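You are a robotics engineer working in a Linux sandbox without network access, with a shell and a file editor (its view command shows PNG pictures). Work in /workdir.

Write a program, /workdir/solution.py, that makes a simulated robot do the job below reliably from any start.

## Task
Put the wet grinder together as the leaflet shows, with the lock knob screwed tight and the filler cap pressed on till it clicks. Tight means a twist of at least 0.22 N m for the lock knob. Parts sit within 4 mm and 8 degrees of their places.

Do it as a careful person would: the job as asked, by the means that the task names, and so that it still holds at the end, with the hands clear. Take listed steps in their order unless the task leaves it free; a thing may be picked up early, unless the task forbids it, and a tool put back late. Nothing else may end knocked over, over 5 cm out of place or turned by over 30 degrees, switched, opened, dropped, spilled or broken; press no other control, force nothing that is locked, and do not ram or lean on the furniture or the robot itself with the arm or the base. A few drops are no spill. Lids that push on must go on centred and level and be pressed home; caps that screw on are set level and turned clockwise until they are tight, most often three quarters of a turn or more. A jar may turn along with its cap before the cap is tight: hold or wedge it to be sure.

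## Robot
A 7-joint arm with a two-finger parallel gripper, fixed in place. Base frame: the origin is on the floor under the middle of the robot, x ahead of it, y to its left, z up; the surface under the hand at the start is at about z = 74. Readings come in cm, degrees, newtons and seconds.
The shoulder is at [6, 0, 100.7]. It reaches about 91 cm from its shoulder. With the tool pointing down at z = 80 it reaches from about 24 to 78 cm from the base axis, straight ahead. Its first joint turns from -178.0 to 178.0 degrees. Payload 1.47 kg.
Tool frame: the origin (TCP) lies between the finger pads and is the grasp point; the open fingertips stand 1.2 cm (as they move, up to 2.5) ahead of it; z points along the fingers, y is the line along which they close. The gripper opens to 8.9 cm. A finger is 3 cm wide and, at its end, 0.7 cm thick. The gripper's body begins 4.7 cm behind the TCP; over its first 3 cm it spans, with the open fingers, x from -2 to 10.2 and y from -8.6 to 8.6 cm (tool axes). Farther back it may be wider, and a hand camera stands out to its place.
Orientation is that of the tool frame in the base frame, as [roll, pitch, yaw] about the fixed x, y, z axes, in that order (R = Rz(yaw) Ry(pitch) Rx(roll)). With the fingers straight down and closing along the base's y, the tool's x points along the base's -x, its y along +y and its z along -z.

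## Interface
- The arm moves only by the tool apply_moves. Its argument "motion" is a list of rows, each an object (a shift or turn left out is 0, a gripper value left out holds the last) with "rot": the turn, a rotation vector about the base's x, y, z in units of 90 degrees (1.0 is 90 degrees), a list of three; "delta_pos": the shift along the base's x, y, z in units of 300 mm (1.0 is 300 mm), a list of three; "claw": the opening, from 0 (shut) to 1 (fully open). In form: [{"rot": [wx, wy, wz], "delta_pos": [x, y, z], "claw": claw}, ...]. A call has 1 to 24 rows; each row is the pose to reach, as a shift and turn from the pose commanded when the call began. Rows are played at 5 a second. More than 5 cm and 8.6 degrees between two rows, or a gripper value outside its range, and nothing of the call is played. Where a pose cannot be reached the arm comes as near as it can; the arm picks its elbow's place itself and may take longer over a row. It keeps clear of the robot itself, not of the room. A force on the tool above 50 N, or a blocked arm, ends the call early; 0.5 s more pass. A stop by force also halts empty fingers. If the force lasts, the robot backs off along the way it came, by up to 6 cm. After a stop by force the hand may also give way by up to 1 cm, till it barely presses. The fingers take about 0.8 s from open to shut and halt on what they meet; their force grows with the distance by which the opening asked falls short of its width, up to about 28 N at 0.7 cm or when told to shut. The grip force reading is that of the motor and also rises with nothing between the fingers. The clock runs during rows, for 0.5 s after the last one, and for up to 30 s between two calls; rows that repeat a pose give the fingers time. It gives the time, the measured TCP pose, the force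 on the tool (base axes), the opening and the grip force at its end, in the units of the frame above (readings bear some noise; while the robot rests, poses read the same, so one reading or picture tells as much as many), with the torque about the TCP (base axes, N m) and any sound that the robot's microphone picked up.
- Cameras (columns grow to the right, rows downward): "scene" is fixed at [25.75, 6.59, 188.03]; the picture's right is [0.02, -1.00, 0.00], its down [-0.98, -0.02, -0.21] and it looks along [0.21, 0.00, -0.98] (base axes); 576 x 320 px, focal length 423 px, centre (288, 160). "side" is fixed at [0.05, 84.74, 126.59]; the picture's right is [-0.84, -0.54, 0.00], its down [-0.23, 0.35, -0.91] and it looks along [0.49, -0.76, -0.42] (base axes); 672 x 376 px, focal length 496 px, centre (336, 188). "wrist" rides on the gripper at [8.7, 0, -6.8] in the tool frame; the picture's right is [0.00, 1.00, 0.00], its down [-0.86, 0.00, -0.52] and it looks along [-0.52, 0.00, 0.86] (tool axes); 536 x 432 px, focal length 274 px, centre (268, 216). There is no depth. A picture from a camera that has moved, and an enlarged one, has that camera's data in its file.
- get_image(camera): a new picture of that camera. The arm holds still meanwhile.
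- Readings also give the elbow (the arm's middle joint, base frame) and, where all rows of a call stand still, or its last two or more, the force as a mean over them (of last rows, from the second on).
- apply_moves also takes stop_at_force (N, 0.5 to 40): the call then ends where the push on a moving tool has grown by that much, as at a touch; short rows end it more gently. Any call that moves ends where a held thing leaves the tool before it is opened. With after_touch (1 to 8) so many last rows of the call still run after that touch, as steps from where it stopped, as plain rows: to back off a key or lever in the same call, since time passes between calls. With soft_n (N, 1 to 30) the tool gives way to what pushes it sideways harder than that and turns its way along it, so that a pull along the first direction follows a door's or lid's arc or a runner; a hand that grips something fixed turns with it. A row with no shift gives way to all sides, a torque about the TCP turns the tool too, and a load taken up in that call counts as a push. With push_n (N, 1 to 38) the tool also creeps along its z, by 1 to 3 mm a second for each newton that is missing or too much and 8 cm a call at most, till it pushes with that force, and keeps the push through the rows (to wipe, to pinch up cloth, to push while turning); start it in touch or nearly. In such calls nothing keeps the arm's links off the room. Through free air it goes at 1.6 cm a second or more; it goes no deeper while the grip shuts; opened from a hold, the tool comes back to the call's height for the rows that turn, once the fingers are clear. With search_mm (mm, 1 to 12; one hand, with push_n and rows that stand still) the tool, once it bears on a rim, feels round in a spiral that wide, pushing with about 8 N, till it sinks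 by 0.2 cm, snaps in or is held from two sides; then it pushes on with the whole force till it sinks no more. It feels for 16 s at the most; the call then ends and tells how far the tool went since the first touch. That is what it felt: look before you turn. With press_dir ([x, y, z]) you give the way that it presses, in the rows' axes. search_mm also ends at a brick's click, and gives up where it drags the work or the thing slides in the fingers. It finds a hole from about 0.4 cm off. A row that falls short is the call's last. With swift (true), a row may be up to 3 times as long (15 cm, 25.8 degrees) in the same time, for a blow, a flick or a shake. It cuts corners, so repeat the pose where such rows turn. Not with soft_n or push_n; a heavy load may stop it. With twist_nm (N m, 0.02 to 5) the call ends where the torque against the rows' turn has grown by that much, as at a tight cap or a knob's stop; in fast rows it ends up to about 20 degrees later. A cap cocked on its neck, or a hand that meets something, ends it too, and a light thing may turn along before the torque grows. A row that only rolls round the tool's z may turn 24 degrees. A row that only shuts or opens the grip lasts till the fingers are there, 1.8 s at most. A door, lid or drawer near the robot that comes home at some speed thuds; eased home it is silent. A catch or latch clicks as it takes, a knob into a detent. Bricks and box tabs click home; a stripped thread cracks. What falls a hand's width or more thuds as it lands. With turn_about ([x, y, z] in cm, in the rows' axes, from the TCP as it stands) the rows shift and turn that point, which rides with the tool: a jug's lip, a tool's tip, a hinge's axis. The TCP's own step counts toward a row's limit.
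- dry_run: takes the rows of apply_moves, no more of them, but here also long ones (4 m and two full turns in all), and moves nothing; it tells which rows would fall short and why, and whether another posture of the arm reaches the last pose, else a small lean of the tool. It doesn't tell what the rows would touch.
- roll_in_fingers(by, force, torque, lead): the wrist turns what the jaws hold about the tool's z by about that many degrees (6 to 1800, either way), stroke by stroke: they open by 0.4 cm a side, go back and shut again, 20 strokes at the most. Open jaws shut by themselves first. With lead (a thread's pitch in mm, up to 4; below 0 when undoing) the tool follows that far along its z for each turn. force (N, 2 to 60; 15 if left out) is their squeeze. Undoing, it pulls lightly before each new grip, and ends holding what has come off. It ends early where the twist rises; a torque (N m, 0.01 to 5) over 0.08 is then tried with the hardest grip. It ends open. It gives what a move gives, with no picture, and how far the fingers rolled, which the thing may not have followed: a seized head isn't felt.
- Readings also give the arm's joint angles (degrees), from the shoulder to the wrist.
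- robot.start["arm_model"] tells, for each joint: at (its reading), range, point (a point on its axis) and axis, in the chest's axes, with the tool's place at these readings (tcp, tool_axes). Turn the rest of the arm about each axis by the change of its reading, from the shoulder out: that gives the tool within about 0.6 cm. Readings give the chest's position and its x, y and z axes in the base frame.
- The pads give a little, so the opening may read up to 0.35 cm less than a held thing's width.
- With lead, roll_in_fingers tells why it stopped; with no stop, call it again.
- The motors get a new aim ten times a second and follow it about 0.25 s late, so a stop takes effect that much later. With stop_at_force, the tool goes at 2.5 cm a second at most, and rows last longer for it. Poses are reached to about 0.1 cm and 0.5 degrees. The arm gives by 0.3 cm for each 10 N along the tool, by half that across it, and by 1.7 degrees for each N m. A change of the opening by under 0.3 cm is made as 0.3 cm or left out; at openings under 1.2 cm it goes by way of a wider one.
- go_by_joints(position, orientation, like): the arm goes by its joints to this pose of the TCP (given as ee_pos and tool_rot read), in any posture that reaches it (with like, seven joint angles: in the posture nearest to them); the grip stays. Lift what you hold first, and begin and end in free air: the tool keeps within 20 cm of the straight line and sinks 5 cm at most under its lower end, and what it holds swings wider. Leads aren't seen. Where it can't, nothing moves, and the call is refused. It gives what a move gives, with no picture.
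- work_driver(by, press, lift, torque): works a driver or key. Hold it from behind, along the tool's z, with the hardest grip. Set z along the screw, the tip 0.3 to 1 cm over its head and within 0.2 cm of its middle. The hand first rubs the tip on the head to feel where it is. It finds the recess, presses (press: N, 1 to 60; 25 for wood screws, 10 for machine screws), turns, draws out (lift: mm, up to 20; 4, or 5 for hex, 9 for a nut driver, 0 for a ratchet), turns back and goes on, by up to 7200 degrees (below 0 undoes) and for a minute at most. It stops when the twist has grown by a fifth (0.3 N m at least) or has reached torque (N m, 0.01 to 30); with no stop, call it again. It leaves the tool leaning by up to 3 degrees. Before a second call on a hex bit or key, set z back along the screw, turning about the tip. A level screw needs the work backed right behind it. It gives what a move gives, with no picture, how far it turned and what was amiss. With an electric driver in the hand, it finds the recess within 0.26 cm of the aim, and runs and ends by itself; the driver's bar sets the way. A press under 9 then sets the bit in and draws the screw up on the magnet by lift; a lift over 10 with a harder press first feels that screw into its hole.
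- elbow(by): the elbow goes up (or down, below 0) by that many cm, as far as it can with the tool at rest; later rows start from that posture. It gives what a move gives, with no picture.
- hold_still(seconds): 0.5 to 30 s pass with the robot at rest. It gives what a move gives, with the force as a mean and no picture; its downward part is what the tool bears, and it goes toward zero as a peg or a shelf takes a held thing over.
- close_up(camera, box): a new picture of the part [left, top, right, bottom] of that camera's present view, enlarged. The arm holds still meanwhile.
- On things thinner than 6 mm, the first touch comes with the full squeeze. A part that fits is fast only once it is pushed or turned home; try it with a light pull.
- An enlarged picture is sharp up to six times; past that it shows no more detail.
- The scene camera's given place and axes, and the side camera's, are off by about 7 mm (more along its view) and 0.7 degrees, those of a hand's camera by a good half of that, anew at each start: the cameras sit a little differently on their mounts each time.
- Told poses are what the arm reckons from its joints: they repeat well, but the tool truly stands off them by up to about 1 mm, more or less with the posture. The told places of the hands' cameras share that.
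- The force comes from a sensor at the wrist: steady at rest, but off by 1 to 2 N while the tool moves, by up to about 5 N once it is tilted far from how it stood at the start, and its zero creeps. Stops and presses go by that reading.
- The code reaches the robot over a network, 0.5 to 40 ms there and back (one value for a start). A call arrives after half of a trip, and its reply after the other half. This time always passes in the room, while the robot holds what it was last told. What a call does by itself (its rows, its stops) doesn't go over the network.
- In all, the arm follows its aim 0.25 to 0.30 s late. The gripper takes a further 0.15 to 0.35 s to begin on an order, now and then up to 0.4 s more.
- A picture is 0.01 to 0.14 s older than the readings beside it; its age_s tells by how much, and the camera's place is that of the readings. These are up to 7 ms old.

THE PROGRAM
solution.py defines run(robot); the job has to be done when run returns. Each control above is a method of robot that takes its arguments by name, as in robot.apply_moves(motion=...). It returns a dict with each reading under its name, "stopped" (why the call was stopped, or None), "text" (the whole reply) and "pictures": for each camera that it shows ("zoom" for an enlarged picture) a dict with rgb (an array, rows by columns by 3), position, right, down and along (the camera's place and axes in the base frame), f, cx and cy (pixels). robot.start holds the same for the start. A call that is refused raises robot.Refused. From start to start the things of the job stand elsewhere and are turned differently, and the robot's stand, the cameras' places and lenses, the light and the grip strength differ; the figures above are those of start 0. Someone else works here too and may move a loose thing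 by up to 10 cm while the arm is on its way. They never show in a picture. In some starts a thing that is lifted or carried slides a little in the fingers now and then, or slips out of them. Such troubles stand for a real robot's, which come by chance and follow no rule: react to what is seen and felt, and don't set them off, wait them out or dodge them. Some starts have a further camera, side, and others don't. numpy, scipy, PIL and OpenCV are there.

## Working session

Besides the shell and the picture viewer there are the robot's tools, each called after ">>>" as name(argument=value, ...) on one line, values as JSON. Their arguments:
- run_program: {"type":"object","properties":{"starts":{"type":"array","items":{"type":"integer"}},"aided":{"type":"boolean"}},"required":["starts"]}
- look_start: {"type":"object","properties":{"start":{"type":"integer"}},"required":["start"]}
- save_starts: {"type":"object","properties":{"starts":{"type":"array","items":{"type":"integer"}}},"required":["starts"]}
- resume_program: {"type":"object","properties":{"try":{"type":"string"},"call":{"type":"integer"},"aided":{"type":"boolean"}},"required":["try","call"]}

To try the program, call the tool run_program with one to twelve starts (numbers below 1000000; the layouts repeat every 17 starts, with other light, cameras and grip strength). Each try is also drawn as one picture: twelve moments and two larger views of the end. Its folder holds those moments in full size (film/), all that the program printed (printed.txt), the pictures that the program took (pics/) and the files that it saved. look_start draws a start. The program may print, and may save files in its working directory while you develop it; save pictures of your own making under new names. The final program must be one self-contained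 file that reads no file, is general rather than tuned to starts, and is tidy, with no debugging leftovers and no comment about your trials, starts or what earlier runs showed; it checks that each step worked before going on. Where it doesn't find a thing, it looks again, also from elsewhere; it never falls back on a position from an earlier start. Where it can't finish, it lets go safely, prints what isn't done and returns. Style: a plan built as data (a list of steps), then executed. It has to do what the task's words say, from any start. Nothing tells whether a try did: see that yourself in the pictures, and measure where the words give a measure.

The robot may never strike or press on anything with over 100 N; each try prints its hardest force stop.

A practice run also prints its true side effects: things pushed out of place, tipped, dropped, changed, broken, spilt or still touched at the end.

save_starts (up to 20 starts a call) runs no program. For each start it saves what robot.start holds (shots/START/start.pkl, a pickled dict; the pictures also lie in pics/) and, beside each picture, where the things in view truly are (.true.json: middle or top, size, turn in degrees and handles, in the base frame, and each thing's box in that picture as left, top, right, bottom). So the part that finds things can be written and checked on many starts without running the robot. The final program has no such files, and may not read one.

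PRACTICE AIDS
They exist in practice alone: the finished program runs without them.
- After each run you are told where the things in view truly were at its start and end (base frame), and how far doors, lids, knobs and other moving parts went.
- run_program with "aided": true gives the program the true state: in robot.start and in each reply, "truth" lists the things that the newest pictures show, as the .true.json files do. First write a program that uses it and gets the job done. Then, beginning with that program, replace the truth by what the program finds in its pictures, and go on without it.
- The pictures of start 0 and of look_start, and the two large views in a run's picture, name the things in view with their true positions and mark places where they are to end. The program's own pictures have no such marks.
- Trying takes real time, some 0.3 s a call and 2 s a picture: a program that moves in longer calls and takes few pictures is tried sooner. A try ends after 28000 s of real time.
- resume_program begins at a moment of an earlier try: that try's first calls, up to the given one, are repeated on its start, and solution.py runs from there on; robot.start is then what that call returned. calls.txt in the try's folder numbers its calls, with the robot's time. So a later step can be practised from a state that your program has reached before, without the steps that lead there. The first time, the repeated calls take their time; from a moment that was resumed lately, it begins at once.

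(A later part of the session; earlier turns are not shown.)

View /workdir/dev/m1.png

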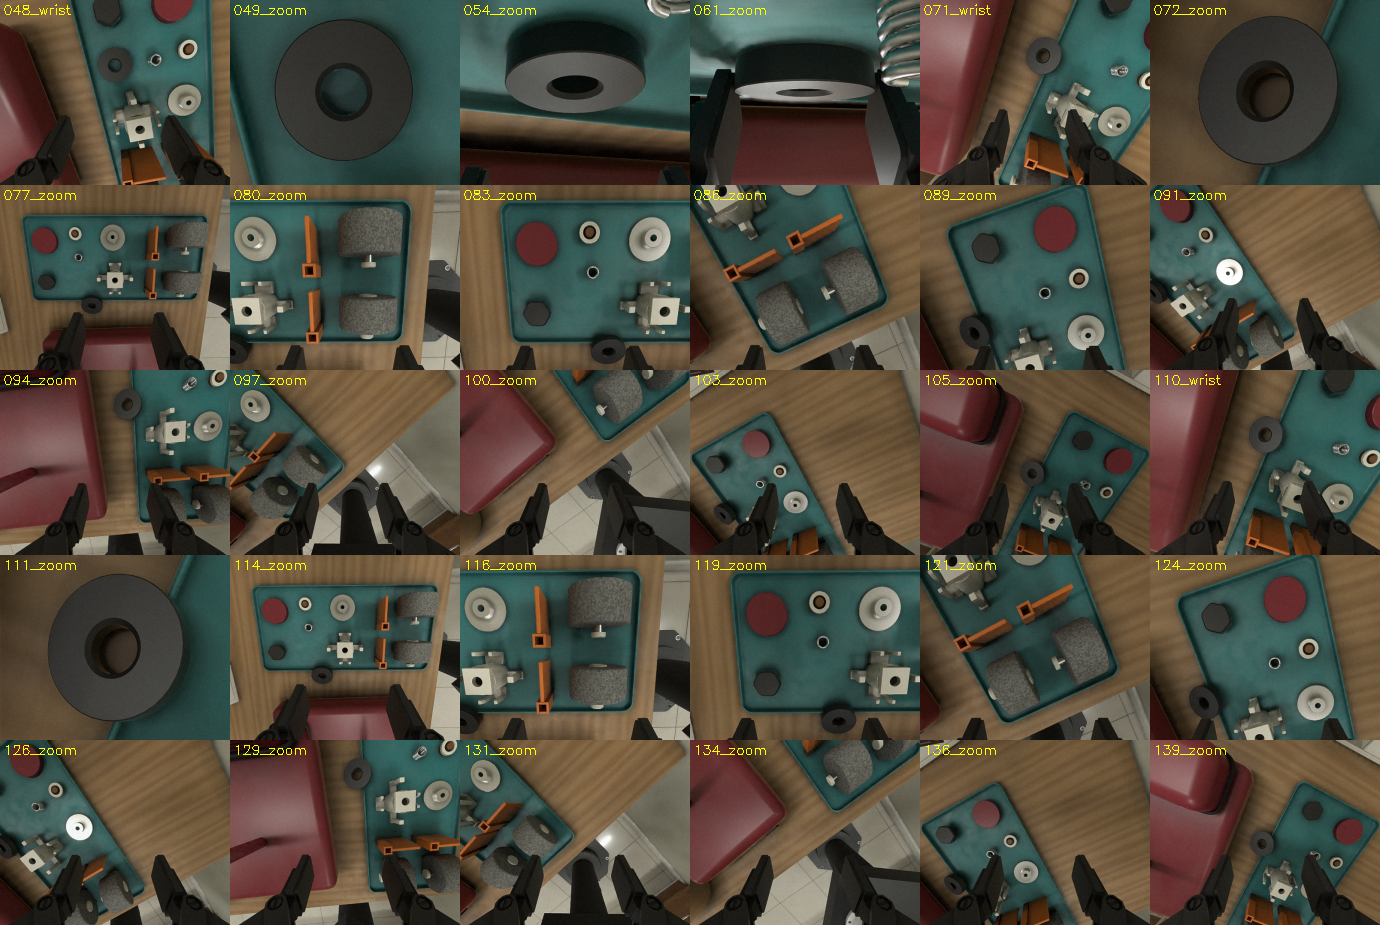

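```bash
cd /workdir/dev; sed -n 60,390p src/f_work.py
```

```text
    Step('place', 'spring', 'spindle', on_axis(-1.4), 3.2),
    Step('place', 'lock knob', 'spindle', on_axis(1.66), 0.7, guard=3.0, play=0.3),
    Step('tighten', 'lock knob', 'spindle', on_axis(0.85), 0.8, grips=(Grip(1.5),)),
    Step('place', 'lid', 'spindle', on_axis(3.2), 1.5),
    Step('place', 'filler cap', 'lid', on_axis(0.3), 1.1, guard=12.0),
    Step('press', 'filler cap', 'lid', on_axis(0.3), guard=16.0),
]

ATTEMPTS = 8            # at each step
FIRM = 0.5              # N m at which a brisk stroke on the knob ends
TIGHT = 0.33            # N m that the knob must then hold
LEVER = 0.018           # the twist, in N m, that the fingers bring to bear for each N of their squeeze
THREAD_LEAD = 0.125
STROKE = 240.0
FIRM_GRIP = 24.5        # N; enough to carry the drum upright
DRUM_LEAN = 24.0
RUB = 0.2
LEEWAY = 0.35           # how far from its seat a part may be seen
HUB_DEPTH = 0.18        # what looks like the washer but lies deeper than this is the drum's bare hub
IN_PLACE = (0.3, 0.3, 0.05, 0, 0, 4)        # the slack of a part whose height is known
SEATED = (0.1, 0.1, 0.4, 1, 1, 4)
ON_SHAFT = (0.03, 0.03, 0.4, 0.3, 0.3, 0)
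IN_HAND = (0.1, 0.1, 0.1, 2, 2, 2)          # the slack of a part between the fingers
SLIDING = (0.02, 0.02, 0.5, 0.3, 0.3, 0.3)  # of one that may have slid down
SHIFTING = (0.1, 0.1, 0.3, 0.5, 0.5, 0.5)   # or sideways too
SWINGING = (0.1, 0.1, 0.3, 3, 3, 2)         # and of one that may also have turned
HEAVY = (DRUM, *STONES, LID)


# ---------------------------------------------------------------- doing a step

class Fitter:
    def __init__(self, robot):
        self.things = {name: Thing(name, kind) for name, kind in PARTS.items()}
        self.bench = Bench(robot, list(self.things.values()))
        self.arm = self.bench.arm
        self.things.update(spindle=self.bench.spindle, clearing=self.bench.clearing)
        self.as_seen = None     # how the camera saw the held part when the fingers had just shut

    def next_part(self, step):
        """Of two like parts, the one nearer the grinder goes first, while its choice of seats is free."""
        return min((part for part in self.bench.parts if PARTS[step.part] in part.guises and not part.seated),
                   key=lambda part: distance(part.pose, self.bench.grinder.pose))

    def choose(self, step, part):
        """The handiest way: its cost, the turn by which the part is taken, the grip, and the seat."""
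        bench, kind, guide = self.bench, part.kind, self.things[step.guide].pose
        tight, roomy = bench.heights(0.15, part), bench.heights(0.5, part)
        fingers = np.vstack([finger_points(kind.width + more, 0.35) for more in (0.5, kind.gap)])

        def cost(tool, rise, retreat=0.0):
            if not (comfortable(tool) and reachable(lifted(tool @ frame(-retreat * UP), rise))):
                return np.inf
            if tight.gap(tool, fingers) < 0.05 or tight.gap(tool, HAND_POINTS) < 0.3:
                return np.inf
            cramped = 1.5 * (roomy.gap(tool, fingers) < 0.05) + 5 * (roomy.gap(tool, HAND_POINTS) < 0.6)
            return abs(wrist_turn(tool)) / 100 + abs(tool[2, 1]) + cramped

        seats = [seat for seat in step.seats if not any(
            other.seated and other.kind is kind and distance(other.pose, guide @ seat) < 2 for other in bench.parts)]
        seats = [swung(seat, seat[:3, 3], yaw_of(turn) * UP) for seat in seats for turn in kind.alike()]
        grips, options = step.grips or kind.grips, []
        for grip in grips:
            tool = kind.tool(grip)
            taking, turn = min(((cost(part.pose @ turn @ tool, grip.depth + 3.5), turn) for turn in kind.alike()),
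                               key=lambda option: option[0])
            placing, seat = min(((cost(guide @ seat @ tool, max(step.entry, 6.0), 3.0), seat) for seat in seats),
                                key=lambda option: option[0])
            first_choice = next(other for other in grips if other.heading == grip.heading)
            awkward = abs(grip.pitch - first_choice.pitch) / 5 + 4 * (grip.depth < 0.5)
            options.append((taking + placing + awkward, turn, grip, seat))
        return min(options, key=lambda option: option[0])

    def confirm(self, part, top_view):
        """Measure a part once more from where the hand waits above it."""
        view, kind = self.arm.look(part.place, part.kind.size), part.kind
        seen, quality = refind(view, kind, part.pose, 0.5, IN_PLACE, 3)
        pose = fit([top_view, view], kind, part.pose, kind.slack, 0.2, seeds=[part.pose, seen])[0]
        if quality < 0.45 or distance(pose, part.pose) > 0.6:
            raise Trouble('it is not where it was')
        part.pose = pose

    def pick(self, part, grip, top_view):
        bench, arm, kind, tool = self.bench, self.arm, part.kind, part.kind.tool(grip)
        above = grip.depth + (3.8 if kind is STONE else 0.0)
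        arm.grip(kind.width + kind.gap)
        bench.travel(lifted(part.pose @ tool, above + 3.0))
        if not (kind is WASHER and bench.in_drum(part.pose)):       # there the spindle hides it
            self.confirm(part, top_view)
        goal = part.pose @ tool
        arm.creep(lifted(goal, above + 1.2), 0.6)
        arm.settle(lifted(goal, above + 0.4))
        if arm.creep(goal, 0.3, force=5) and distance(arm.tool, goal) > 0.3:
            raise Trouble('the fingers met something on the way down')
        arm.grip(0)
        part.disturbed = True
        if abs(arm.opening - kind.width) > 0.35:
            raise Trouble('the fingers did not close on it')
        off = inv(arm.tool) @ goal
        bench.load, arm.holding, arm.sounds, arm.wary = part, arm.opening, '', False
        bench.held = nudge([off[0, 3], 0, off[2, 3], 0, turn_between(np.eye(4), off)[1], 0]) @ inv(tool)
        pose, quality, _ = fit([arm.look(part.place, kind.size)], kind, arm.tool @ bench.held, IN_HAND, 0.15)
        self.as_seen = inv(arm.tool) @ pose if quality > 0.4 else bench.held

    def check_hold(self, touched=False):
        """Allow for any slide of the part between the fingers: the simplest motion that explains the picture."""
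        bench, tool, kind = self.bench, self.arm.tool, self.bench.load.kind
        before, across = tool @ self.as_seen, tool[:3, 1]
        place, rising = before[:3, 3], UP - across[2] * across
        view = self.arm.look(place, kind.size + 1.0)
        view = view.toned(vivid) if kind is WIPER else view
        down, sideways = kind.slide
        plumb = place + np.arange(-down, 0.31, 0.06)[:, None] * rising
        plane = (plumb[:, None] + np.arange(-sideways, sideways + 0.01, 0.06)[:, None] * tool[:3, 0]).reshape(-1, 3)
        motions = [(1.2, [0], plumb, SLIDING)]
        if kind.swings:
            motions += [(1.4, range(-30, 31, 2), band, SWINGING) for band in np.array_split(plane, 5)]
        elif touched or kind in HEAVY:
            motions.append((1.4, [0], plane, SHIFTING))
        guesses = [(1.0, before, IN_HAND), (1.1, before, SLIDING)]
        for handicap, angles, places, slack in motions:
            turns = [nudge([0, 0, 0, *angle * across]) @ shifted(before, -place) for angle in angles]
            guesses += [(handicap, start, slack) for _, start in search(view, kind, turns, places, 0.08)]
        best, now = 0.1, before
        for handicap, start, slack in guesses:
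            pose, quality, _ = fit([view], kind, start, slack, 0.12)
            merit = quality * likeness(view, kind, pose) / handicap
            if quality > 0.4 and merit > best:
                best, now = merit, pose
        if distance(now, before) > 0.1 or kind.swings and norm(turn_between(before, now)) > 2.5:
            now = inv(tool) @ now
            bench.held, self.as_seen = now @ inv(self.as_seen) @ bench.held, now

    def overlook(self, thing, tool):
        """A close picture of a thing from above, with the hand turned as nearly like tool as it can be."""
        bench, room, bulk = self.bench, self.bench.heights(2.0), self.bench.bulk()
        for turn, far in product((0, 25, -25, 50, -50, 90, -90, 135, -135, 180), range(13, 28)):
            lookout = bench.sighting(thing.place, frame(yaw=turn) @ tool, (0, -0.44 * far, 0.9 * far))
            if comfortable(lookout) and room.gap(lookout, bulk) > 2.0:
                bench.travel(lookout)
                break
        return self.arm.look(thing.place, thing.kind.size)

    def sight(self, guide, tool):
        """Measure the guide afresh, with the hand turned as it will be at the seat."""
        pose, quality = refind(self.overlook(guide, tool), guide.kind, guide.pose,
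                               0.6, (0.3, 0.3, 0.01, 0, 0, 4 * (guide.kind is HOLDER)), 9)
        if quality < 0.5:
            raise Trouble(f'the {guide.name} is not where it was')
        guide.pose = pose

    def lift(self, part):
        """Take up the load; gives the angle by which it is tipped, which eases it for a weak grip."""
        arm, lean = self.arm, 0.0
        if part.kind is DRUM and arm.state['grasp_force'] < FIRM_GRIP:
            side = np.sign(mapped(inv(part.pose), self.bench.grinder.place)[1])
            lean, shares = side * DRUM_LEAN, (1 - np.cos(np.linspace(0, np.pi, 15)[1:])) / 2
            arm.play([part.pose @ tipped(lean * share, -10.2 * side) @ inv(part.pose) @ arm.aim for share in shares])
        arm.move(lifted(arm.aim, 2.5), 0.6)
        return lean

    def carry(self, pose):
        """Bring the held part to a pose, looking at it before it passes over anything and at the end."""
        bench, speed = self.bench, 2.0 if self.bench.load.kind in HEAVY else 3.0
        for waypoint in bench.route(pose @ inv(bench.held))[:-1][:1]:
            self.arm.move(waypoint, speed)
            self.check_hold()
        bench.travel(pose @ inv(bench.held), speed)
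        self.check_hold()

    def straighten(self, step, seat, lean):
        """Right the tipped drum as it goes over the stud, then let it rub on the shaft, which bears part of it."""
        depths = np.linspace(0.2, step.entry - 0.8, 24)
        path = [lifted(seat, step.entry - depth) @ frame((0, np.interp(depth, (6.3, 7.5), (0, RUB)), 0))
                @ tipped(np.interp(depth, (0, 4.4), (lean, 0))) @ inv(self.bench.held) for depth in depths]
        self.arm.play(path, stop_at_force=18)

    def lower(self, step, seat):
        """Go down till the part is home, feeling for the way where the part, and not the hand, catches."""
        arm, feels = self.arm, 0

        def short():
            return (arm.tool @ self.bench.held - seat)[2, 3]

        for _ in range(9):
            before = short()
            arm.creep(lifted(arm.aim, -0.45 - before), 0.2, force=step.guard)
            if short() > step.play and before - short() < 0.1:
                self.check_hold(touched=True)
                if short() > step.play:
                    if feels == 2 or self.bench.heights(0.15).gap(arm.tool, HAND_POINTS) < 0.3:
                        return False
                    arm.feel(10)
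                    feels += 1
            if short() <= step.play:
                return True
        return False

    def insert(self, step, seat, lean=0.0):
        """Carry the held part over a seat and lower it; if it does not go home, draw it up again."""
        arm, over = self.arm, lifted(seat @ tipped(lean), step.entry)
        self.carry(lifted(over, self.bench.load.kind.berth + 0.5))
        over = over @ inv(self.bench.held)
        arm.move(lifted(over, 1.3), 1.0)
        arm.settle(lifted(over, 0.4))
        if lean:
            self.straighten(step, seat, lean)
        home = self.lower(step, seat)
        if not home:
            arm.creep(lifted(arm.aim, 2.5 + (over - arm.aim)[2, 3]), 0.4)
        return home

    def release(self, part, pose):
        self.arm.grip(part.kind.width + part.kind.gap)
        self.bench.load, part.pose = None, pose
        if part.kind is FLAT_STONE and abs(pose[2, 2]) < 0.5:
            part.kind, part.pose = STONE, frame(mapped(pose, -2.0 * UP), angle_of(-pose[:3, 2]))
        self.withdraw(3.0)

    def withdraw(self, height):
        if self.arm.creep(self.arm.aim @ frame((0, 0, -height)), 0.5, force=8):
            raise Trouble('the fingers caught on something')

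    def sits(self, part):
        """Whether a part is seen where it should be, at a second look from above if need be."""
        def seen(view):
            if kind is WASHER and (part.pose - fit([view], kind, part.pose, ON_SHAFT, 0.35)[0])[2, 3] > HUB_DEPTH:
                return False
            pose, quality = refind(view, kind, part.pose, 0.5, SEATED, 30 if kind is KNOB else 6)
            return quality * likeness(view, kind, pose) > least and distance(pose, part.pose) < LEEWAY

        kind, least = part.kind, {STONE: 0.1, SPRING: 0.25, KNOB: 0.25}.get(part.kind, 0.17)
        return seen(self.arm.look(part.place, kind.size + 0.5)) or seen(self.overlook(part, self.arm.tool))

    def fell_home(self, step, part):
        """Whether a part that was last seen over a seat sits there now."""
        last_seen = part.pose
        for seat in step.seats:
            part.pose = self.things[step.guide].pose @ seat
            if apart(part.pose, last_seen) < 3.0 and self.sits(part):
                return True
        part.pose = last_seen
        return False

    def next_leg(self, step, part):
        """The step itself, or what has to be done with the part before it."""
        def lies_at(leg):
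            return apart(part.pose, self.things[leg.guide].pose @ leg.seats[0]) < 3.0

        if part.kind in STONES and part.disturbed:
            self.bench.choose_clearing(part)
            if part.kind is FLAT_STONE:
                return STAND_UP if lies_at(LAY_ASIDE) else LAY_ASIDE
            if not lies_at(STAND_ASIDE):
                return STAND_ASIDE
            part.pose = frame(part.place, yaw_of(part.pose), roll=HALF_FLAT)
        if step.detour and not lies_at(step.detour) and self.choose(step, part)[0] > 1.5:
            return step.detour
        return step

    def transfer(self, step, part, top_view):
        """Take a part from where it lies to a seat."""
        bench, arm, guide, kind = self.bench, self.arm, self.things[step.guide], part.kind
        cost, turn, grip, seat = self.choose(step, part)
        if cost == np.inf:
            raise Trouble('there is no room to grip it')
        part.pose = part.pose @ turn
        self.pick(part, grip, top_view)
        lean = self.lift(part)
        for _ in range(3):
            if step.entry and kind not in (DRUM, LID):
                self.sight(guide, guide.pose @ seat @ inv(bench.held))
            if self.insert(step, guide.pose @ seat, lean):
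                break
        else:
            raise Trouble('it does not go on')
        self.release(part, guide.pose @ seat)
        arm.move(lifted(arm.aim, grip.depth + 2.0 + 3.8 * (kind is STONE)))

    def fetch(self, step, part):
        """Bring a part to its seat, by as many legs as that takes, and see that it sits there."""
        for _ in range(5):
            top_view = self.bench.locate(part)
            leg = self.next_leg(step, part)
            self.transfer(leg, part, top_view)
            if leg is step:
                break
        if leg is not step or not self.sits(part):
            raise Trouble('it does not sit in its place')

    def reach_round(self, goal, opening):
        """Bring the open fingers down round a seated part."""
        self.arm.grip(opening)
        self.bench.travel(lifted(goal, 4.0))
        self.arm.creep(lifted(goal, 2.3), 0.6)
        self.arm.settle(lifted(goal, 1.9))
        if self.arm.creep(goal, 0.3, force=5):
            raise Trouble('the fingers met something on the way down')

    # The actions of the plan.

    def survey(self, _):
        self.bench.survey()

    def place(self, step):
        part = self.next_part(step)
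        if not self.fell_home(step, part):
            self.fetch(step, part)
        part.seated = True

    def align(self, step):
        """Turn the holder within its play on the spindle till its pegs lie along the grinder."""
        arm, holder, tool, opening = self.arm, self.things[step.part], HOLDER.tool(step.grips[0]), 4.3
        seat = min((self.things[step.guide].pose @ step.seats[0] @ turn for turn in HOLDER.alike()),
                   key=lambda pose: abs(wrist_turn(pose @ tool)))
        for tolerance in (1.2, 1.2, 2.0, 3.0):
            self.sight(holder, seat @ tool)
            error = wrap(2 * (yaw_of(seat) - yaw_of(holder.pose))) / 2
            if abs(error) < tolerance:
                return
            self.reach_round(seat @ frame(yaw=-error) @ tool, opening)
            arm.grip(0)
            arm.roll(error, 1.5, twist_nm=0.5)
            arm.grip(opening)
            self.withdraw(3.0)
            holder.pose = seat
        raise Trouble('it does not stay in line')

    def tighten(self, step):
        """Turn the knob as firmly as the fingers can, briskly so that it drags little, then try it slowly."""
        def meets(twist, angle, step_angle):
```

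```bash
cd /workdir/dev; cat src/b_shapes.py src/g_run.py
```

```text
# ---------------------------------------------------------------- shapes
# An outline is an array of points with their tangents, as seen from an eye in the thing's frame.

def arc(radius, z, count=36, span=(0, 360), lobes=0.0):
    a = np.radians(span[0] + (span[1] - span[0]) * (np.arange(count) + 0.5) / count)
    outward, along = np.c_[np.cos(a), np.sin(a), 0 * a], np.c_[-np.sin(a), np.cos(a), 0 * a]
    r = (radius + lobes * np.cos(6 * a))[:, None]
    return np.c_[r * outward + z * UP, r * along - 6 * lobes * np.sin(6 * a)[:, None] * outward]


def stroke(start, end, count=5, inset=0.15):
    start, run = np.array(start, float), np.subtract(end, start)
    share = np.linspace(inset, 1 - inset, count)[:, None]
    return np.c_[start + share * run, np.tile(run, (count, 1))]


def rectangle(half_x, half_y, z, middle=(0, 0), count=5, inset=0.18):
    corners = [(middle[0] + i * half_x, middle[1] + j * half_y, z)
               for i, j in ((1, 1), (-1, 1), (-1, -1), (1, -1))]
    return np.vstack([stroke(corners[k - 1], corners[k], count, inset) for k in range(4)])


def near_side(radius, eye, share=1.0):
    """The span of angles of an upright cylinder that an eye sees."""
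    half = share * np.degrees(np.arccos(min(1.0, radius / max(norm(eye[:2]), 1e-6))))
    return angle_of(eye) - half, angle_of(eye) + half


def flanks(radius, top, bottom, eye, count=3, foot=0):
    """The sides of an upright cylinder, and the near arc of its foot, where the eye sees them."""
    if norm(eye[:2]) < radius + 0.15 * abs(eye[2]):
        return np.zeros((0, 6))
    span = near_side(radius, eye)
    sides = [stroke(radius * direction(a) + top * UP, radius * direction(a) + bottom * UP, count)
             for a in span]
    return np.vstack(sides + [arc(radius, bottom, foot, span)] if foot else sides)


def ring_outline(eye):
    return np.vstack([arc(2.66, 0), arc(1.11, 0, 18), flanks(2.67, 0, -1.2, eye, 2, 10)])


def drum_outline(eye):
    return np.vstack([arc(1.327, 0, 24), arc(0.908, 0, 24), arc(10.1, 2.4, 24)])


def washer_outline(eye):
    return np.vstack([arc(1.373, 0), arc(0.889, 0, 24)])


def holder_outline(eye):
    pegs = [rectangle(0.387, 0.387, -1.347, (x, 0), 2, 0.3) for x in (-3.6, 3.6)]
    prongs = [rectangle(0.2, 0.244, -1.9, (x, y), 1, 0.5) for x in (-1.094, 1.094) for y in (-3.25, 3.25)]
    return np.vstack([rectangle(1.636, 1.636, 0, count=7), arc(0.642, 0, 10), *pegs, *prongs])


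def barrel(radius, low, high, eye, count):
    """The silhouette of an upright cylinder, and the whole rim of an end that is well in view."""
    left, right = near_side(radius, eye)
    edges = [stroke(radius * direction(a) + low * UP, radius * direction(a) + high * UP, int(2.5 * (high - low)) + 1)
             for a in (left, right)]
    for end, beyond in ((low, low - eye[2]), (high, eye[2] - high)):
        if beyond > 0:
            edges.append(arc(radius - 0.06, end, count, (right, left + 360)))
        if not 0 < beyond < 0.3 * norm(eye[:2]):
            edges.append(arc(radius - 0.07, end, count, near_side(radius, eye, 0.85)))
    return edges


def stone_outline(eye):
    """The axle lies along x, with the button toward -x."""
    eye = eye[[1, 2, 0]]
    edges = barrel(3.8, -2.0, 2.0, eye, 16)
    if eye[2] < 0.38 * norm(eye[:2]) - 3.3:
        edges += barrel(0.9, -3.55, -3.0, eye, 8)
    return np.vstack(edges)[:, [2, 0, 1, 5, 3, 4]]


def flat_stone_outline(eye):
    """A stone that lies with its button up; the origin is the middle of the upper face."""
    return np.vstack([arc(3.74, 0), arc(0.87, 1.53, 14), flanks(3.8, -0.2, -3.95, eye, 3, 10)])


def wiper_outline(eye):
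    """The origin is the top of the sleeve; the blade lies along x."""
    edges = [stroke((0.8, y, -0.1), (5.6, y, -0.1), 8) for y in (-0.233, 0.233)]
    edges += [rectangle(0.74, 0.74, 0, count=4), rectangle(0.469, 0.469, 0, count=3),
              stroke((5.58, -0.15, -0.1), (5.58, 0.15, -0.1), 6)]
    if eye[0] < -4:
        edges += [stroke((-0.74, y, -2.6), (-0.74, y, -4.3), 4, 0.08) for y in (-0.74, 0.74)]
        edges += [stroke((-0.74, -0.74, -4.3), (-0.74, 0.74, -4.3), 10)]
    if eye[0] > 7:
        edges += [stroke((5.58, y, -0.1), (5.58, y, -6.6), 5) for y in (-0.233, 0.233)]
        edges += [stroke((5.58, -0.15, z), (5.58, 0.15, z), 4) for z in (-0.1, -6.6)]
    return np.vstack(edges)


def plate_outline(eye):
    return np.vstack([arc(2.841, -1.189), arc(1.141, 0, 24), arc(0.449, 0, 18)])


def spring_outline(eye):
    """From above, both sides of the top turn; from the side, only the silhouette, as all turns look alike."""
    def wire(turn, side):
        across = np.cross(turn[:, 3:], eye - turn[:, :3])
        return np.c_[turn[:, :3] + side * 0.14 * across / norm(across, axis=1, keepdims=True), turn[:, 3:]]
    sides, (left, right) = flanks(0.86, -0.3, -1.6, eye, 5), near_side(0.86, eye)
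    if not len(sides):
        return np.vstack([wire(arc(0.72, -0.24, 24), side) for side in (1, -1)])
    return np.vstack([sides, wire(arc(0.72, -0.24, 14, (right, left + 360)), 1),
                      wire(arc(0.72, -1.6, 12, (left, right)), 1)])


def knob_outline(eye):
    return np.vstack([arc(1.9, -0.17, 42, lobes=0.075), arc(1.71, 0, 36, lobes=0.065),
                      flanks(1.9, -0.3, -2.2, eye, 2, 10)])


def lid_outline(eye):
    return np.vstack([arc(2.5, 0), arc(2.187, 0), arc(10.6, -7.0, 24)])


def cap_outline(eye):
    return np.vstack([arc(2.8, -0.1, 48), flanks(2.81, -0.2, -1.4, eye, 2, 14)])


def tray_outline(eye):
    return rectangle(20.92, 9.92, 1.2, count=14, inset=0.1)


def grinder_outline(eye):
    """The origin is on the table under the spindle; the motor lies toward x."""
    sides = [stroke((-9.5, y, z), (19, y, z), 16, 0) for y in (-11.03, 11.03) for z in [6.7 if eye[1] / y < 1 else 1]]
    return np.vstack([*sides, stroke((-10.9, -11, 6.7), (-10.9, 11, 6.7), 12), arc(0.85, 17, 10),
                      stroke((20.2, -8, 13), (20.2, 8, 13), 10), stroke((12.3, -8, 7.4), (12.3, 8, 7.4), 12)])


def stud_outline(eye):
    """The origin is the tip of the spindle."""
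    return np.vstack([arc(0.3, 0, 24), flanks(0.4, -0.3, -2.5, eye, 5)])


def post(radius, top, bottom=None, count=24):
    ends = (top,) if bottom is None else (top, bottom)
    return np.vstack([arc(radius, z, count)[:, :3] for z in ends])


def block(xs, ys, zs, spacing=1.0):
    """Points on the faces of a box."""
    axes = [np.linspace(a, b, int(abs(b - a) / spacing) + 2) for a, b in (xs, ys, zs)]
    points = np.stack(np.meshgrid(*axes), -1).reshape(-1, 3)
    return points[((points == points.min(0)) | (points == points.max(0))).any(1)]


def wall(inner, outer, top, bottom, count=36):
    rims = np.stack([arc(r, z, count)[:, :3] for r in (inner, outer) for z in (top, bottom)], 1)
    return [np.vstack([rims[k - 1], rims[k]]) for k in range(count)]


def hue_between(low, high, least_saturation):
    return lambda hue, saturation, value: ((hue - low) % 360 < (high - low) % 360) & (saturation > least_saturation)


def neutral(low, high, most_saturation=0.42):
    """Greys, with the value given relative to the picture's median."""
    return lambda hue, saturation, value: (saturation < most_saturation) & (value > low) & (value < high)


@dataclass(frozen=True)
class Grip:
    """The fingertips reach depth below the origin, which lies offset toward the camera on the pads."""
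    depth: float
    pitch: float = 0.0
    offset: float = 0.0
    heading: float = 0.0
    roll: float = 0.0


@dataclass(frozen=True, eq=False)
class Kind:
    outline: Callable
    colour: Callable
    face: np.ndarray            # points that show the colour
    solids: list                # convex point sets that enclose it
    height: float               # of the origin above what it stands on
    size: float                 # the radius of a close picture
    period: float = 0.0         # it looks the same after this turn; 0 if it is round
    width: float = 0.0          # between the fingers
    gap: float = 1.2            # the fingers open by this much more
    grips: tuple = ()
    step: float = 0.2           # of the grid on which it is sought
    twins: tuple = ()           # poses, in its own frame, that are easily mistaken for it
    perch: float = 0.0          # it stands this much lower when it is off its peg
    tilt: float = 0.0           # it may lie askew by about this much
    clutter: float = 0.0        # things on it hide patches of its colour of this radius
    least: float = 0.2          # the merit below which a match is taken for chance
    swings: bool = False        # its weight hangs beside the grip
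    slide: tuple = (1.8, 0.6)   # how far it may slide down and sideways in the fingers
    berth: float = 2.0          # the clearance with which it is carried

    @property
    def slack(self):
        """How far off its pose may be where it stands."""
        return 0.5, 0.5, 0.3, self.tilt, self.tilt, 4

    def tool(self, grip):
        """The pose of the tool in the part's frame."""
        tips = frame(roll=grip.roll) @ hand(-grip.depth * UP, grip.heading, grip.pitch)
        return tips @ frame((-grip.offset, 0, -fingertip(self.width)))

    def alike(self):
        """The turns that leave it looking the same."""
        return [frame(yaw=a) for a in np.arange(0, 360, self.period or 6)]


def leaning(depth, low_corner):
    """Upright and leaning grips whose lowest finger corner stays above the depth low_corner."""
    grips = [Grip(depth)]
    for pitch in (-10, -20, -30, 15):
        dip = 0.75 * np.sin(np.radians(abs(pitch)))
        grips.append(Grip(min(depth, low_corner - dip), pitch, 0.8 * np.sign(pitch)))
    return tuple(grips)


RED, ORANGE, TEAL = hue_between(335, 14, 0.35), hue_between(8, 35, 0.62), hue_between(150, 205, 0.3)
DARK, GREY, PALE = neutral(0.0, 1.0), neutral(0.25, 1.8, 0.35), neutral(0.85, 9.0)

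RING = Kind(ring_outline, DARK, post(1.9, 0, count=8), [post(2.7, 0, -1.2)], 1.2, 3.6, width=5.3, gap=0.7,
            grips=(Grip(0.8, 39, 1.15),))
DRUM = Kind(drum_outline, PALE, post(1.12, 0, count=8),
            [post(1.1, 0), post(9.8, -6.5), *wall(10.0, 10.25, 2.4, -8.4), *(post(r, -8.4) for r in (2, 4.5, 7))],
            8.4, 2.6, width=2.7, gap=1.5, grips=(Grip(4.14, -27, -0.08),), step=0.25, least=0.38, slide=(3.6, 0.6))
WASHER = Kind(washer_outline, PALE, post(1.13, 0, count=8), [post(1.38, 0, -0.5)], 1.3, 2.3, width=2.77,
              grips=leaning(0.6, 0.9) + (Grip(0.38), Grip(0.34, -6, -1.0), Grip(0.3, -14, -1.1)), perch=0.8, least=0.3)
HOLDER = Kind(holder_outline, PALE, post(1.15, 0, count=8),
              [block((-1.64, 1.64), (-1.64, 1.64), (0, -5.9)), post(1.92, -0.9),
               block((-4, 4), (-0.45, 0.45), (-1.35, -5.9)), block((-1.35, 1.35), (-3.5, 3.5), (-1.9, -5.9))],
              5.9, 4.8, 180, width=3.84, gap=0.9, grips=(Grip(1.6),))
STONE = Kind(stone_outline, GREY, np.vstack([arc(3.8, end, 6, (30, 150)) for end in (-1.6, 0, 1.6)])[:, [2, 0, 1]],
             [post(3.8, 2.1, -2.2)[:, [2, 0, 1]], post(0.9, -2.2, -3.55, 8)[:, [2, 0, 1]]], 3.85, 5.4, 360,
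             width=7.58, gap=0.6, step=0.3, twins=(frame(yaw=180),), least=0.14, swings=True,
             grips=tuple(Grip(*way, roll) for way in ((0.8, 0, -0.8, 0), (0.6, 0, 0.8, 180)) for roll in (-6, 6)))
FLAT_STONE = Kind(flat_stone_outline, GREY, post(2.5, 0, count=8), [post(3.8, 0, -4.3), post(0.9, 1.55)], 4.9, 5.4,
                  width=7.58, grips=leaning(2.5, 2.9) + (Grip(1.4),), step=0.3, perch=0.6, tilt=6.0, least=0.25,
                  swings=True)
WIPER = Kind(wiper_outline, ORANGE, post(0.62, 0, count=8),
             [block((-0.74, 0.74), (-0.74, 0.74), (0, -4.3)), block((0.7, 5.6), (-0.25, 0.25), (0, -6.6))],
             6.6, 6.0, 360, width=1.48, gap=1.1, step=0.15, swings=True, slide=(2.4, 1.3), berth=5.0,
             twins=tuple(frame(yaw=a) for a in (90, 180, 270)),
             grips=(Grip(2.3, -10, 0.6), Grip(2.3, 0, 0.6), Grip(2.0, -15, 0.4),
                    Grip(2.3, 0, -0.6, 180), Grip(2.0, -15, -0.6, 180)))
PLATE = Kind(plate_outline, PALE, post(2.0, -1.19, count=8), [post(1.15, 0), post(2.85, -1.19, -1.7)], 1.7, 3.8,
             width=2.33, grips=leaning(0.95, 1.0))
SPRING = Kind(spring_outline, neutral(0.5, 9.0), post(0.75, -0.1, count=8), [post(0.9, 0, -1.8)], 1.8, 2.2,
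              width=1.8, gap=0.9, grips=leaning(1.3, 1.55) + (Grip(0.75),), step=0.12)
KNOB = Kind(knob_outline, DARK, post(1.0, 0, count=8), [post(1.98, 0, -2.3)], 2.3, 3.0, 60, width=3.8, gap=1.4,
            grips=leaning(1.3, 1.9))
LID = Kind(lid_outline, neutral(0.9, 9.0, 0.5), post(2.35, 0, count=8),
           [post(2.5, 0), post(5.5, -1.5), post(8.0, -2.5), post(10.75, -4.0, -7.8, 48)], 7.8, 3.8, width=5.04,
           grips=leaning(1.1, 1.35), step=0.25, least=0.25)
CAP = Kind(cap_outline, RED, post(1.8, 0, count=8), [post(2.82, 0, -1.4)], 1.4, 3.8, width=5.62,
           grips=leaning(1.0, 1.22))
TRAY = Kind(tray_outline, TEAL, post(7.0, 0.4, count=12),
            [block((-21, 21), (y, y * 0.94), (0, 1.3), 50) for y in (-10, 10)]
            + [block((x, x * 0.97), (-10, 10), (0, 1.3), 50) for x in (-21, 21)], 0.0, 24.0, 180, step=0.8,
            clutter=2.0)
GRINDER = Kind(grinder_outline, RED, block((-8, 18), (-8, 8), (7.4, 7.4), 9),
               [block((-11.2, 21), (-11.2, 11.2), (0, 7.4), 50), block((12, 20.8), (-8.8, 8.8), (0, 15), 50),
                post(0.85, 18.3), post(0.4, 23.3)], 0.0, 24.0, 360, step=0.8, twins=(frame((9.8, 0, 0), 180),))
STUD = Kind(stud_outline, PALE, post(0.12, 0, count=4), [], 23.3, 2.0, step=0.06)

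TRAY_FLOOR = block((-21, 21), (-10, 10), (0, 0.4), 50)
WIPER_POST = block((-0.8, 0.8), (-0.8, 0.8), (0, 5.4))
# The leaflet leans behind the tray; the hand keeps out of this wedge, given in the tray's frame.
LEAFLET = [block((21 + z / 1.9, 48), (-34, 24), (0, z + 2), 99) for z in range(0, 28, 2)]




def run(robot):
    fitter, undone = Fitter(robot), list(PLAN)
    try:
        while undone:
            fitter.carry_out(undone[0])
            undone.pop(0)
    except Trouble as trouble:
        print(f'Giving up: {trouble}.  Not done: ' + ', '.join(f'{step.action} {step.part}' for step in undone))
    try:
        fitter.stand_clear()
    except Trouble as trouble:
        print(f'The hand could not be drawn back: {trouble}')
```

```bash
cd /workdir/dev; cat src/c_vision.py; cat src/a_geo.py
```

```text
# ---------------------------------------------------------------- seeing

def camera_of(picture):
    axes = np.array([picture['right'], picture['down'], picture['along']], float).T
    return rigid(picture['position'], Rotation.from_matrix(axes))


def evened(rgb):
    """A picture with less light and shade, so that its colours count for more."""
    value = cv2.GaussianBlur(rgb, (0, 0), 1.0).max(2, keepdims=True)
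    return 255 * rgb / np.sqrt((value + 15) * np.median(value))


def vivid(rgb):
    """A picture with most of its grey taken out, so that only coloured things make strong edges."""
    return 1.3 * (rgb - 0.9 * rgb.min(2, keepdims=True))


class View:
    """A picture with the pose of its camera and, for the wrist camera, of the fingers."""

    def __init__(self, picture, camera, tool=None, opening=0.0):
        self.rgb = picture['rgb'].astype(np.float32)
        self.smooth = cv2.GaussianBlur(self.rgb, (0, 0), 1.0)
        self.size = np.array(self.rgb.shape[1::-1])
        self.focal, self.middle = picture['f'], np.array([picture['cx'], picture['cy']]) - 0.5
        self.camera, self.tool, self.opening = camera, tool, opening

    def toned(self, tone):
        view = copy(self)
        view.rgb = tone(self.rgb).astype(np.float32)
        view.smooth = cv2.GaussianBlur(view.rgb, (0, 0), 1.0)
        return view

    def project(self, points, camera=None):
        local = mapped(inv(self.camera if camera is None else camera), points)
        return self.middle + self.focal * local[..., :2] / np.maximum(local[..., 2:], 0.1)

    def scale(self, point):
        """Pixels per cm at a point."""
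        return self.focal / max(mapped(inv(self.camera), point)[2], 1.0)

    def inside(self, pixels):
        return ((pixels > 3) & (pixels < self.size - 4)).all(-1)

    def shows(self, points):
        """Which points lie in the picture and are not behind a finger."""
        shown = self.inside(self.project(points))
        if self.tool is not None:
            eye, points = (mapped(inv(self.tool), p) for p in (self.camera[:3, 3], points))
            for x in (1.55, 0.5, -0.5, -1.55):
                share = (eye[0] - x) / np.maximum(eye[0] - points[:, 0], 1e-6)
                crossing = eye + share[:, None] * (points - eye)
                beside, behind = abs(crossing[:, 1]) - self.opening / 2, fingertip(self.opening) - crossing[:, 2]
                shown &= ~((share < 1) & (behind > 0) & (beside > 0.08) & (beside < np.maximum(1.4, behind - 1.5)))
        return shown

    def outline(self, kind, pose):
        return kind.outline(mapped(inv(pose), self.camera[:3, 3]))

    def trace(self, points, tangents):
        """Pixels of points on an outline, and the unit normals there."""
        pixels = self.project(points)
        along = self.project(points + 1e-3 * tangents) - pixels
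        along /= norm(along, axis=-1, keepdims=True) + 1e-12
        return pixels, along[..., ::-1] * (-1, 1)

    def sample(self, image, pixels):
        column, row = np.moveaxis(np.clip(np.rint(pixels), 0, self.size - 1).astype(int), -1, 0)
        return image[row, column] * self.inside(pixels)

    def mask(self, colour, spread):
        hue, saturation, value = cv2.split(cv2.cvtColor(self.smooth / 255, cv2.COLOR_RGB2HSV))
        mask = colour(hue, saturation, value / np.median(value)).astype(np.uint8)
        return cv2.dilate(mask, np.ones((2 * int(spread + 0.5) + 1,) * 2, np.uint8))

    def edge_field(self, blur):
        """Each pixel's edge normal at twice its angle, as a complex number that nears 1 at strong edges."""
        image = cv2.GaussianBlur(self.rgb, (0, 0), blur)
        slope = cv2.Sobel(image, cv2.CV_32F, 1, 0) + 1j * cv2.Sobel(image, cv2.CV_32F, 0, 1)
        field = (slope ** 2).sum(2) * (blur * 2.5 / 8) ** 2
        contrast = np.sqrt(abs(field)) + 1e-6
        return field / contrast / (contrast + 25.0)

    def match(self, kind, pose, reach):
        """The outline's points in view, the edges found near them, their normals, and which were found."""
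        outline = self.outline(kind, pose)
        outline = outline[self.shows(mapped(pose, outline[:, :3]))]
        pixels, normals = self.trace(mapped(pose, outline[:, :3]), outline[:, 3:] @ pose[:3, :3].T)
        if not len(pixels):
            return outline[:, :3], pixels, normals, np.zeros(0, bool)
        span = max(reach * self.scale(pose[:3, 3]), 1.5)
        offsets = np.arange(-span - 1.5, span + 1.6, 0.5)
        probes = pixels[:, None] + offsets[:, None] * normals[:, None]
        along = (normals[:, ::-1] * (1, -1))[:, None]
        profile = np.mean([cv2.remap(self.smooth, (probes + k * along).astype(np.float32), None, cv2.INTER_LINEAR,
                                     borderMode=cv2.BORDER_REPLICATE) for k in (-3, -1.5, 0, 1.5, 3)], 0)
        slope = norm(profile[:, 2:] - profile[:, :-2], axis=2)
        before, here, after, offsets = slope[:, :-2], slope[:, 1:-1], slope[:, 2:], offsets[2:-2]
        merit = ((here >= after) & (here > before)) * here * np.exp(-(offsets / span) ** 2)
        best = np.arange(len(merit)), merit.argmax(1)
        offset = offsets[best[1]] + 0.25 * (before - after)[best] / np.minimum((before - 2 * here + after)[best], -1e-6)
        return outline[:, :3], pixels + offset[:, None] * normals, normals, merit[best] > 2.0


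def search(view, kind, turns, places, step, coloured=False, count=1):
    """The (score, pose) pairs, among these turns and places, where the kind's outline best meets edges."""
    def colour_share(turn, places):
        if not coloured:
            return np.ones(len(places))
        return view.sample(mask, view.project(places[:, None] + mapped(turn, kind.face))).mean(1)

    places = places[view.shows(places)]
    if not len(places):
        return []
    middle = np.median(places, 0)
    blur, spread = view.scale(middle) * (0.5 * step + np.array([0, kind.clutter]))
    field, mask = view.edge_field(max(blur, 0.7)), coloured and view.mask(kind.colour, spread)
    places = places[colour_share(turns[0], places) > 0.55]
    scores, found = np.zeros((len(turns), len(places))), []
    tiles = np.rint((places - middle)[:, :2] / max(8.0, kind.size)) @ (1, 1000)
    for tile, (row, turn) in product(np.unique(tiles), enumerate(turns)):
        near = places[tiles == tile]
        outline = view.outline(kind, shifted(turn, near.mean(0)))
        pixels, normals = view.trace(near[:, None] + mapped(turn, outline[:, :3]), mapped(turn, outline[:, 3:]))
        agreement = (view.sample(field, pixels) * (normals[..., 0] - 1j * normals[..., 1]) ** 2).real.sum(1)
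        shown = np.maximum(view.inside(pixels).sum(1), 0.7 * len(outline))
        scores[row, tiles == tile] = agreement / shown * colour_share(turn, near) ** 2
    while len(found) < count and scores.max(initial=0) > 0:
        turn, place = np.unravel_index(scores.argmax(), scores.shape)
        found.append((scores[turn, place], shifted(turns[turn], places[place])))
        scores[:, norm(places - places[place], axis=1) < 0.6 * kind.size] = 0
    return found


def fit(views, kind, pose, slack, reach=0.2, mount_slack=(0,) * 6, seeds=None):
    """Move the pose, and the camera's mount if allowed, till the outline lies on the edges in all views.

    The slacks tell how far each of three shifts and three turns is expected to be off; seeds tell where
    each view alone shows the thing.  Gives the pose, the share of the outline that met an edge in the
    worst view, and the change of the mount.
    """
    slack = np.r_[slack, mount_slack].astype(float)
    basis, change = np.diag(slack)[slack > 0], np.zeros((slack > 0).sum())

    def state(change):
        return pose @ nudge((change @ basis)[:6]), nudge((change @ basis)[6:])

    def misses(change):
        thing, mount = state(change)
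        return [((view.project(mapped(thing, points), view.camera @ mount) - edges) * normals).sum(1)
                / view.scale(thing[:3, 3]) for view, (points, edges, normals, _) in zip(views, matches)]

    for span in (reach, 0.6 * reach, max(0.35 * reach, 0.05), max(0.2 * reach, 0.04)):
        thing, mount = state(change)
        seeds = seeds or [view.camera @ inv(view.camera @ mount) @ thing for view in views]
        matches, seeds = [view.match(kind, seed, span) for view, seed in zip(views, seeds)], None
        found = np.concatenate([match[3] for match in matches])
        for _ in range(3):
            miss = np.concatenate(misses(change))
            slope = np.array([np.concatenate(misses(change + 1e-3 * e)) - miss for e in np.eye(len(change))]) / 1e-3
            weight = found / (1 + (3 * miss / span) ** 2) / 0.05 ** 2
            change -= np.linalg.solve(slope * weight @ slope.T + np.eye(len(change)), slope @ (weight * miss) + change)
    thing, mount = state(change)
    shares = [((abs(miss) < max(0.035, 1 / view.scale(thing[:3, 3]))) & match[3]).sum() / max(len(miss), 20)
              for view, match, miss in zip(views, matches, misses(change))]
    return thing, min(shares), mount


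def likeness(view, kind, pose, coloured=False):
    """How well a view's edges run along the outline of a thing at this pose, from 0 to 1."""
    place = pose[:3, 3]
    found = search(view, kind, [shifted(pose, -place)], place[None], 0.05, coloured)
    return found[0][0] if found else 0.0


def grid(middle, span, step):
    """A level square of points."""
    ticks = np.arange(-int(span / step), int(span / step) + 1) * step
    return middle + np.stack(np.meshgrid(ticks, ticks, 0), -1).reshape(-1, 3)


def refind(view, kind, pose, span, slack, yaw_span=0.0):
    """Look for a thing close to where it is expected; gives its pose and the quality of the fit."""
    step = max(span / 12, 0.06)
    turn = shifted(pose, -pose[:3, 3])
    turns = [frame(yaw=a) @ turn for a in (np.arange(-yaw_span, yaw_span + 1, 3.0) if kind.period else [0])]
    for _, start in search(view, kind, turns, grid(pose[:3, 3], span, step), step):
        return fit([view], kind, start, slack, 1.5 * step + 0.05)[:2]
    return pose, 0.0


"""Put the wet grinder together as its leaflet shows.

Every part is found with the wrist camera by fitting its outline, picked with a grip that is
checked against a height map of the table, lowered onto its seat under a force guard and
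looked at again once it is released.  Lengths are in cm, angles in degrees; a pose is a 4x4 matrix.
"""
from contextlib import suppress
from copy import copy
from dataclasses import dataclass
from itertools import product
from typing import Callable, Optional

import cv2
import numpy as np
from numpy.linalg import inv, norm
from scipy.spatial.transform import Rotation

TABLE = 74.0
SHOULDER = np.array([6.0, 0.0, 100.7])
LEAST_STRETCH, FULL_STRETCH = 14.0, 63.5
FULL_OPENING = 8.89
UP = np.array([0.0, 0.0, 1.0])


class Trouble(Exception):
    """Something did not work out; the step may be tried again."""


# ---------------------------------------------------------------- poses

def rigid(place, rotation):
    pose = np.eye(4)
    pose[:3, :3], pose[:3, 3] = rotation.as_matrix(), place
    return pose


def frame(place=(0, 0, 0), yaw=0.0, pitch=0.0, roll=0.0):
    return rigid(place, Rotation.from_euler('xyz', [roll, pitch, yaw], degrees=True))


def nudge(change):
    """The pose given by a shift and a rotation vector."""
    return rigid(change[:3], Rotation.from_rotvec(np.radians(change[3:6])))


def turn_between(start, goal):
    return np.degrees(Rotation.from_matrix(goal[:3, :3] @ start[:3, :3].T).as_rotvec())


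def mapped(pose, points):
    return np.asarray(points, float) @ pose[:3, :3].T + pose[:3, 3]


def shifted(pose, shift):
    return frame(shift) @ pose


def lifted(pose, height):
    return shifted(pose, height * UP)


def swung(pose, pivot, turn):
    """The pose after a rotation (as a vector) about a point."""
    return nudge([*pivot, *turn]) @ shifted(pose, -np.asarray(pivot))


def wrap(angle):
    return (angle + 180.0) % 360.0 - 180.0


def direction(angle):
    return np.array([np.cos(np.radians(angle)), np.sin(np.radians(angle)), 0.0])


def angle_of(vector):
    return np.degrees(np.arctan2(vector[1], vector[0]))


def yaw_of(pose):
    return wrap(angle_of(pose[:, 1]) - 90.0)


def bearing(place):
    return angle_of(place - SHOULDER)


def distance(pose, other):
    return norm(pose[:3, 3] - other[:3, 3])


def apart(pose, other):
    """The distance as seen from above."""
    return norm(pose[:2, 3] - other[:2, 3])


def hand(place, heading, pitch=0.0):
    """A tool pose with the fingers down.  The camera looks toward heading; pitch lowers it."""
    return frame(place, heading, 180.0 - pitch)


def fingertip(opening):
    """How far the fingertips stand ahead of the TCP."""
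    return np.sqrt(5.5 ** 2 - (opening / 2 - 0.9) ** 2) - 3.0
```

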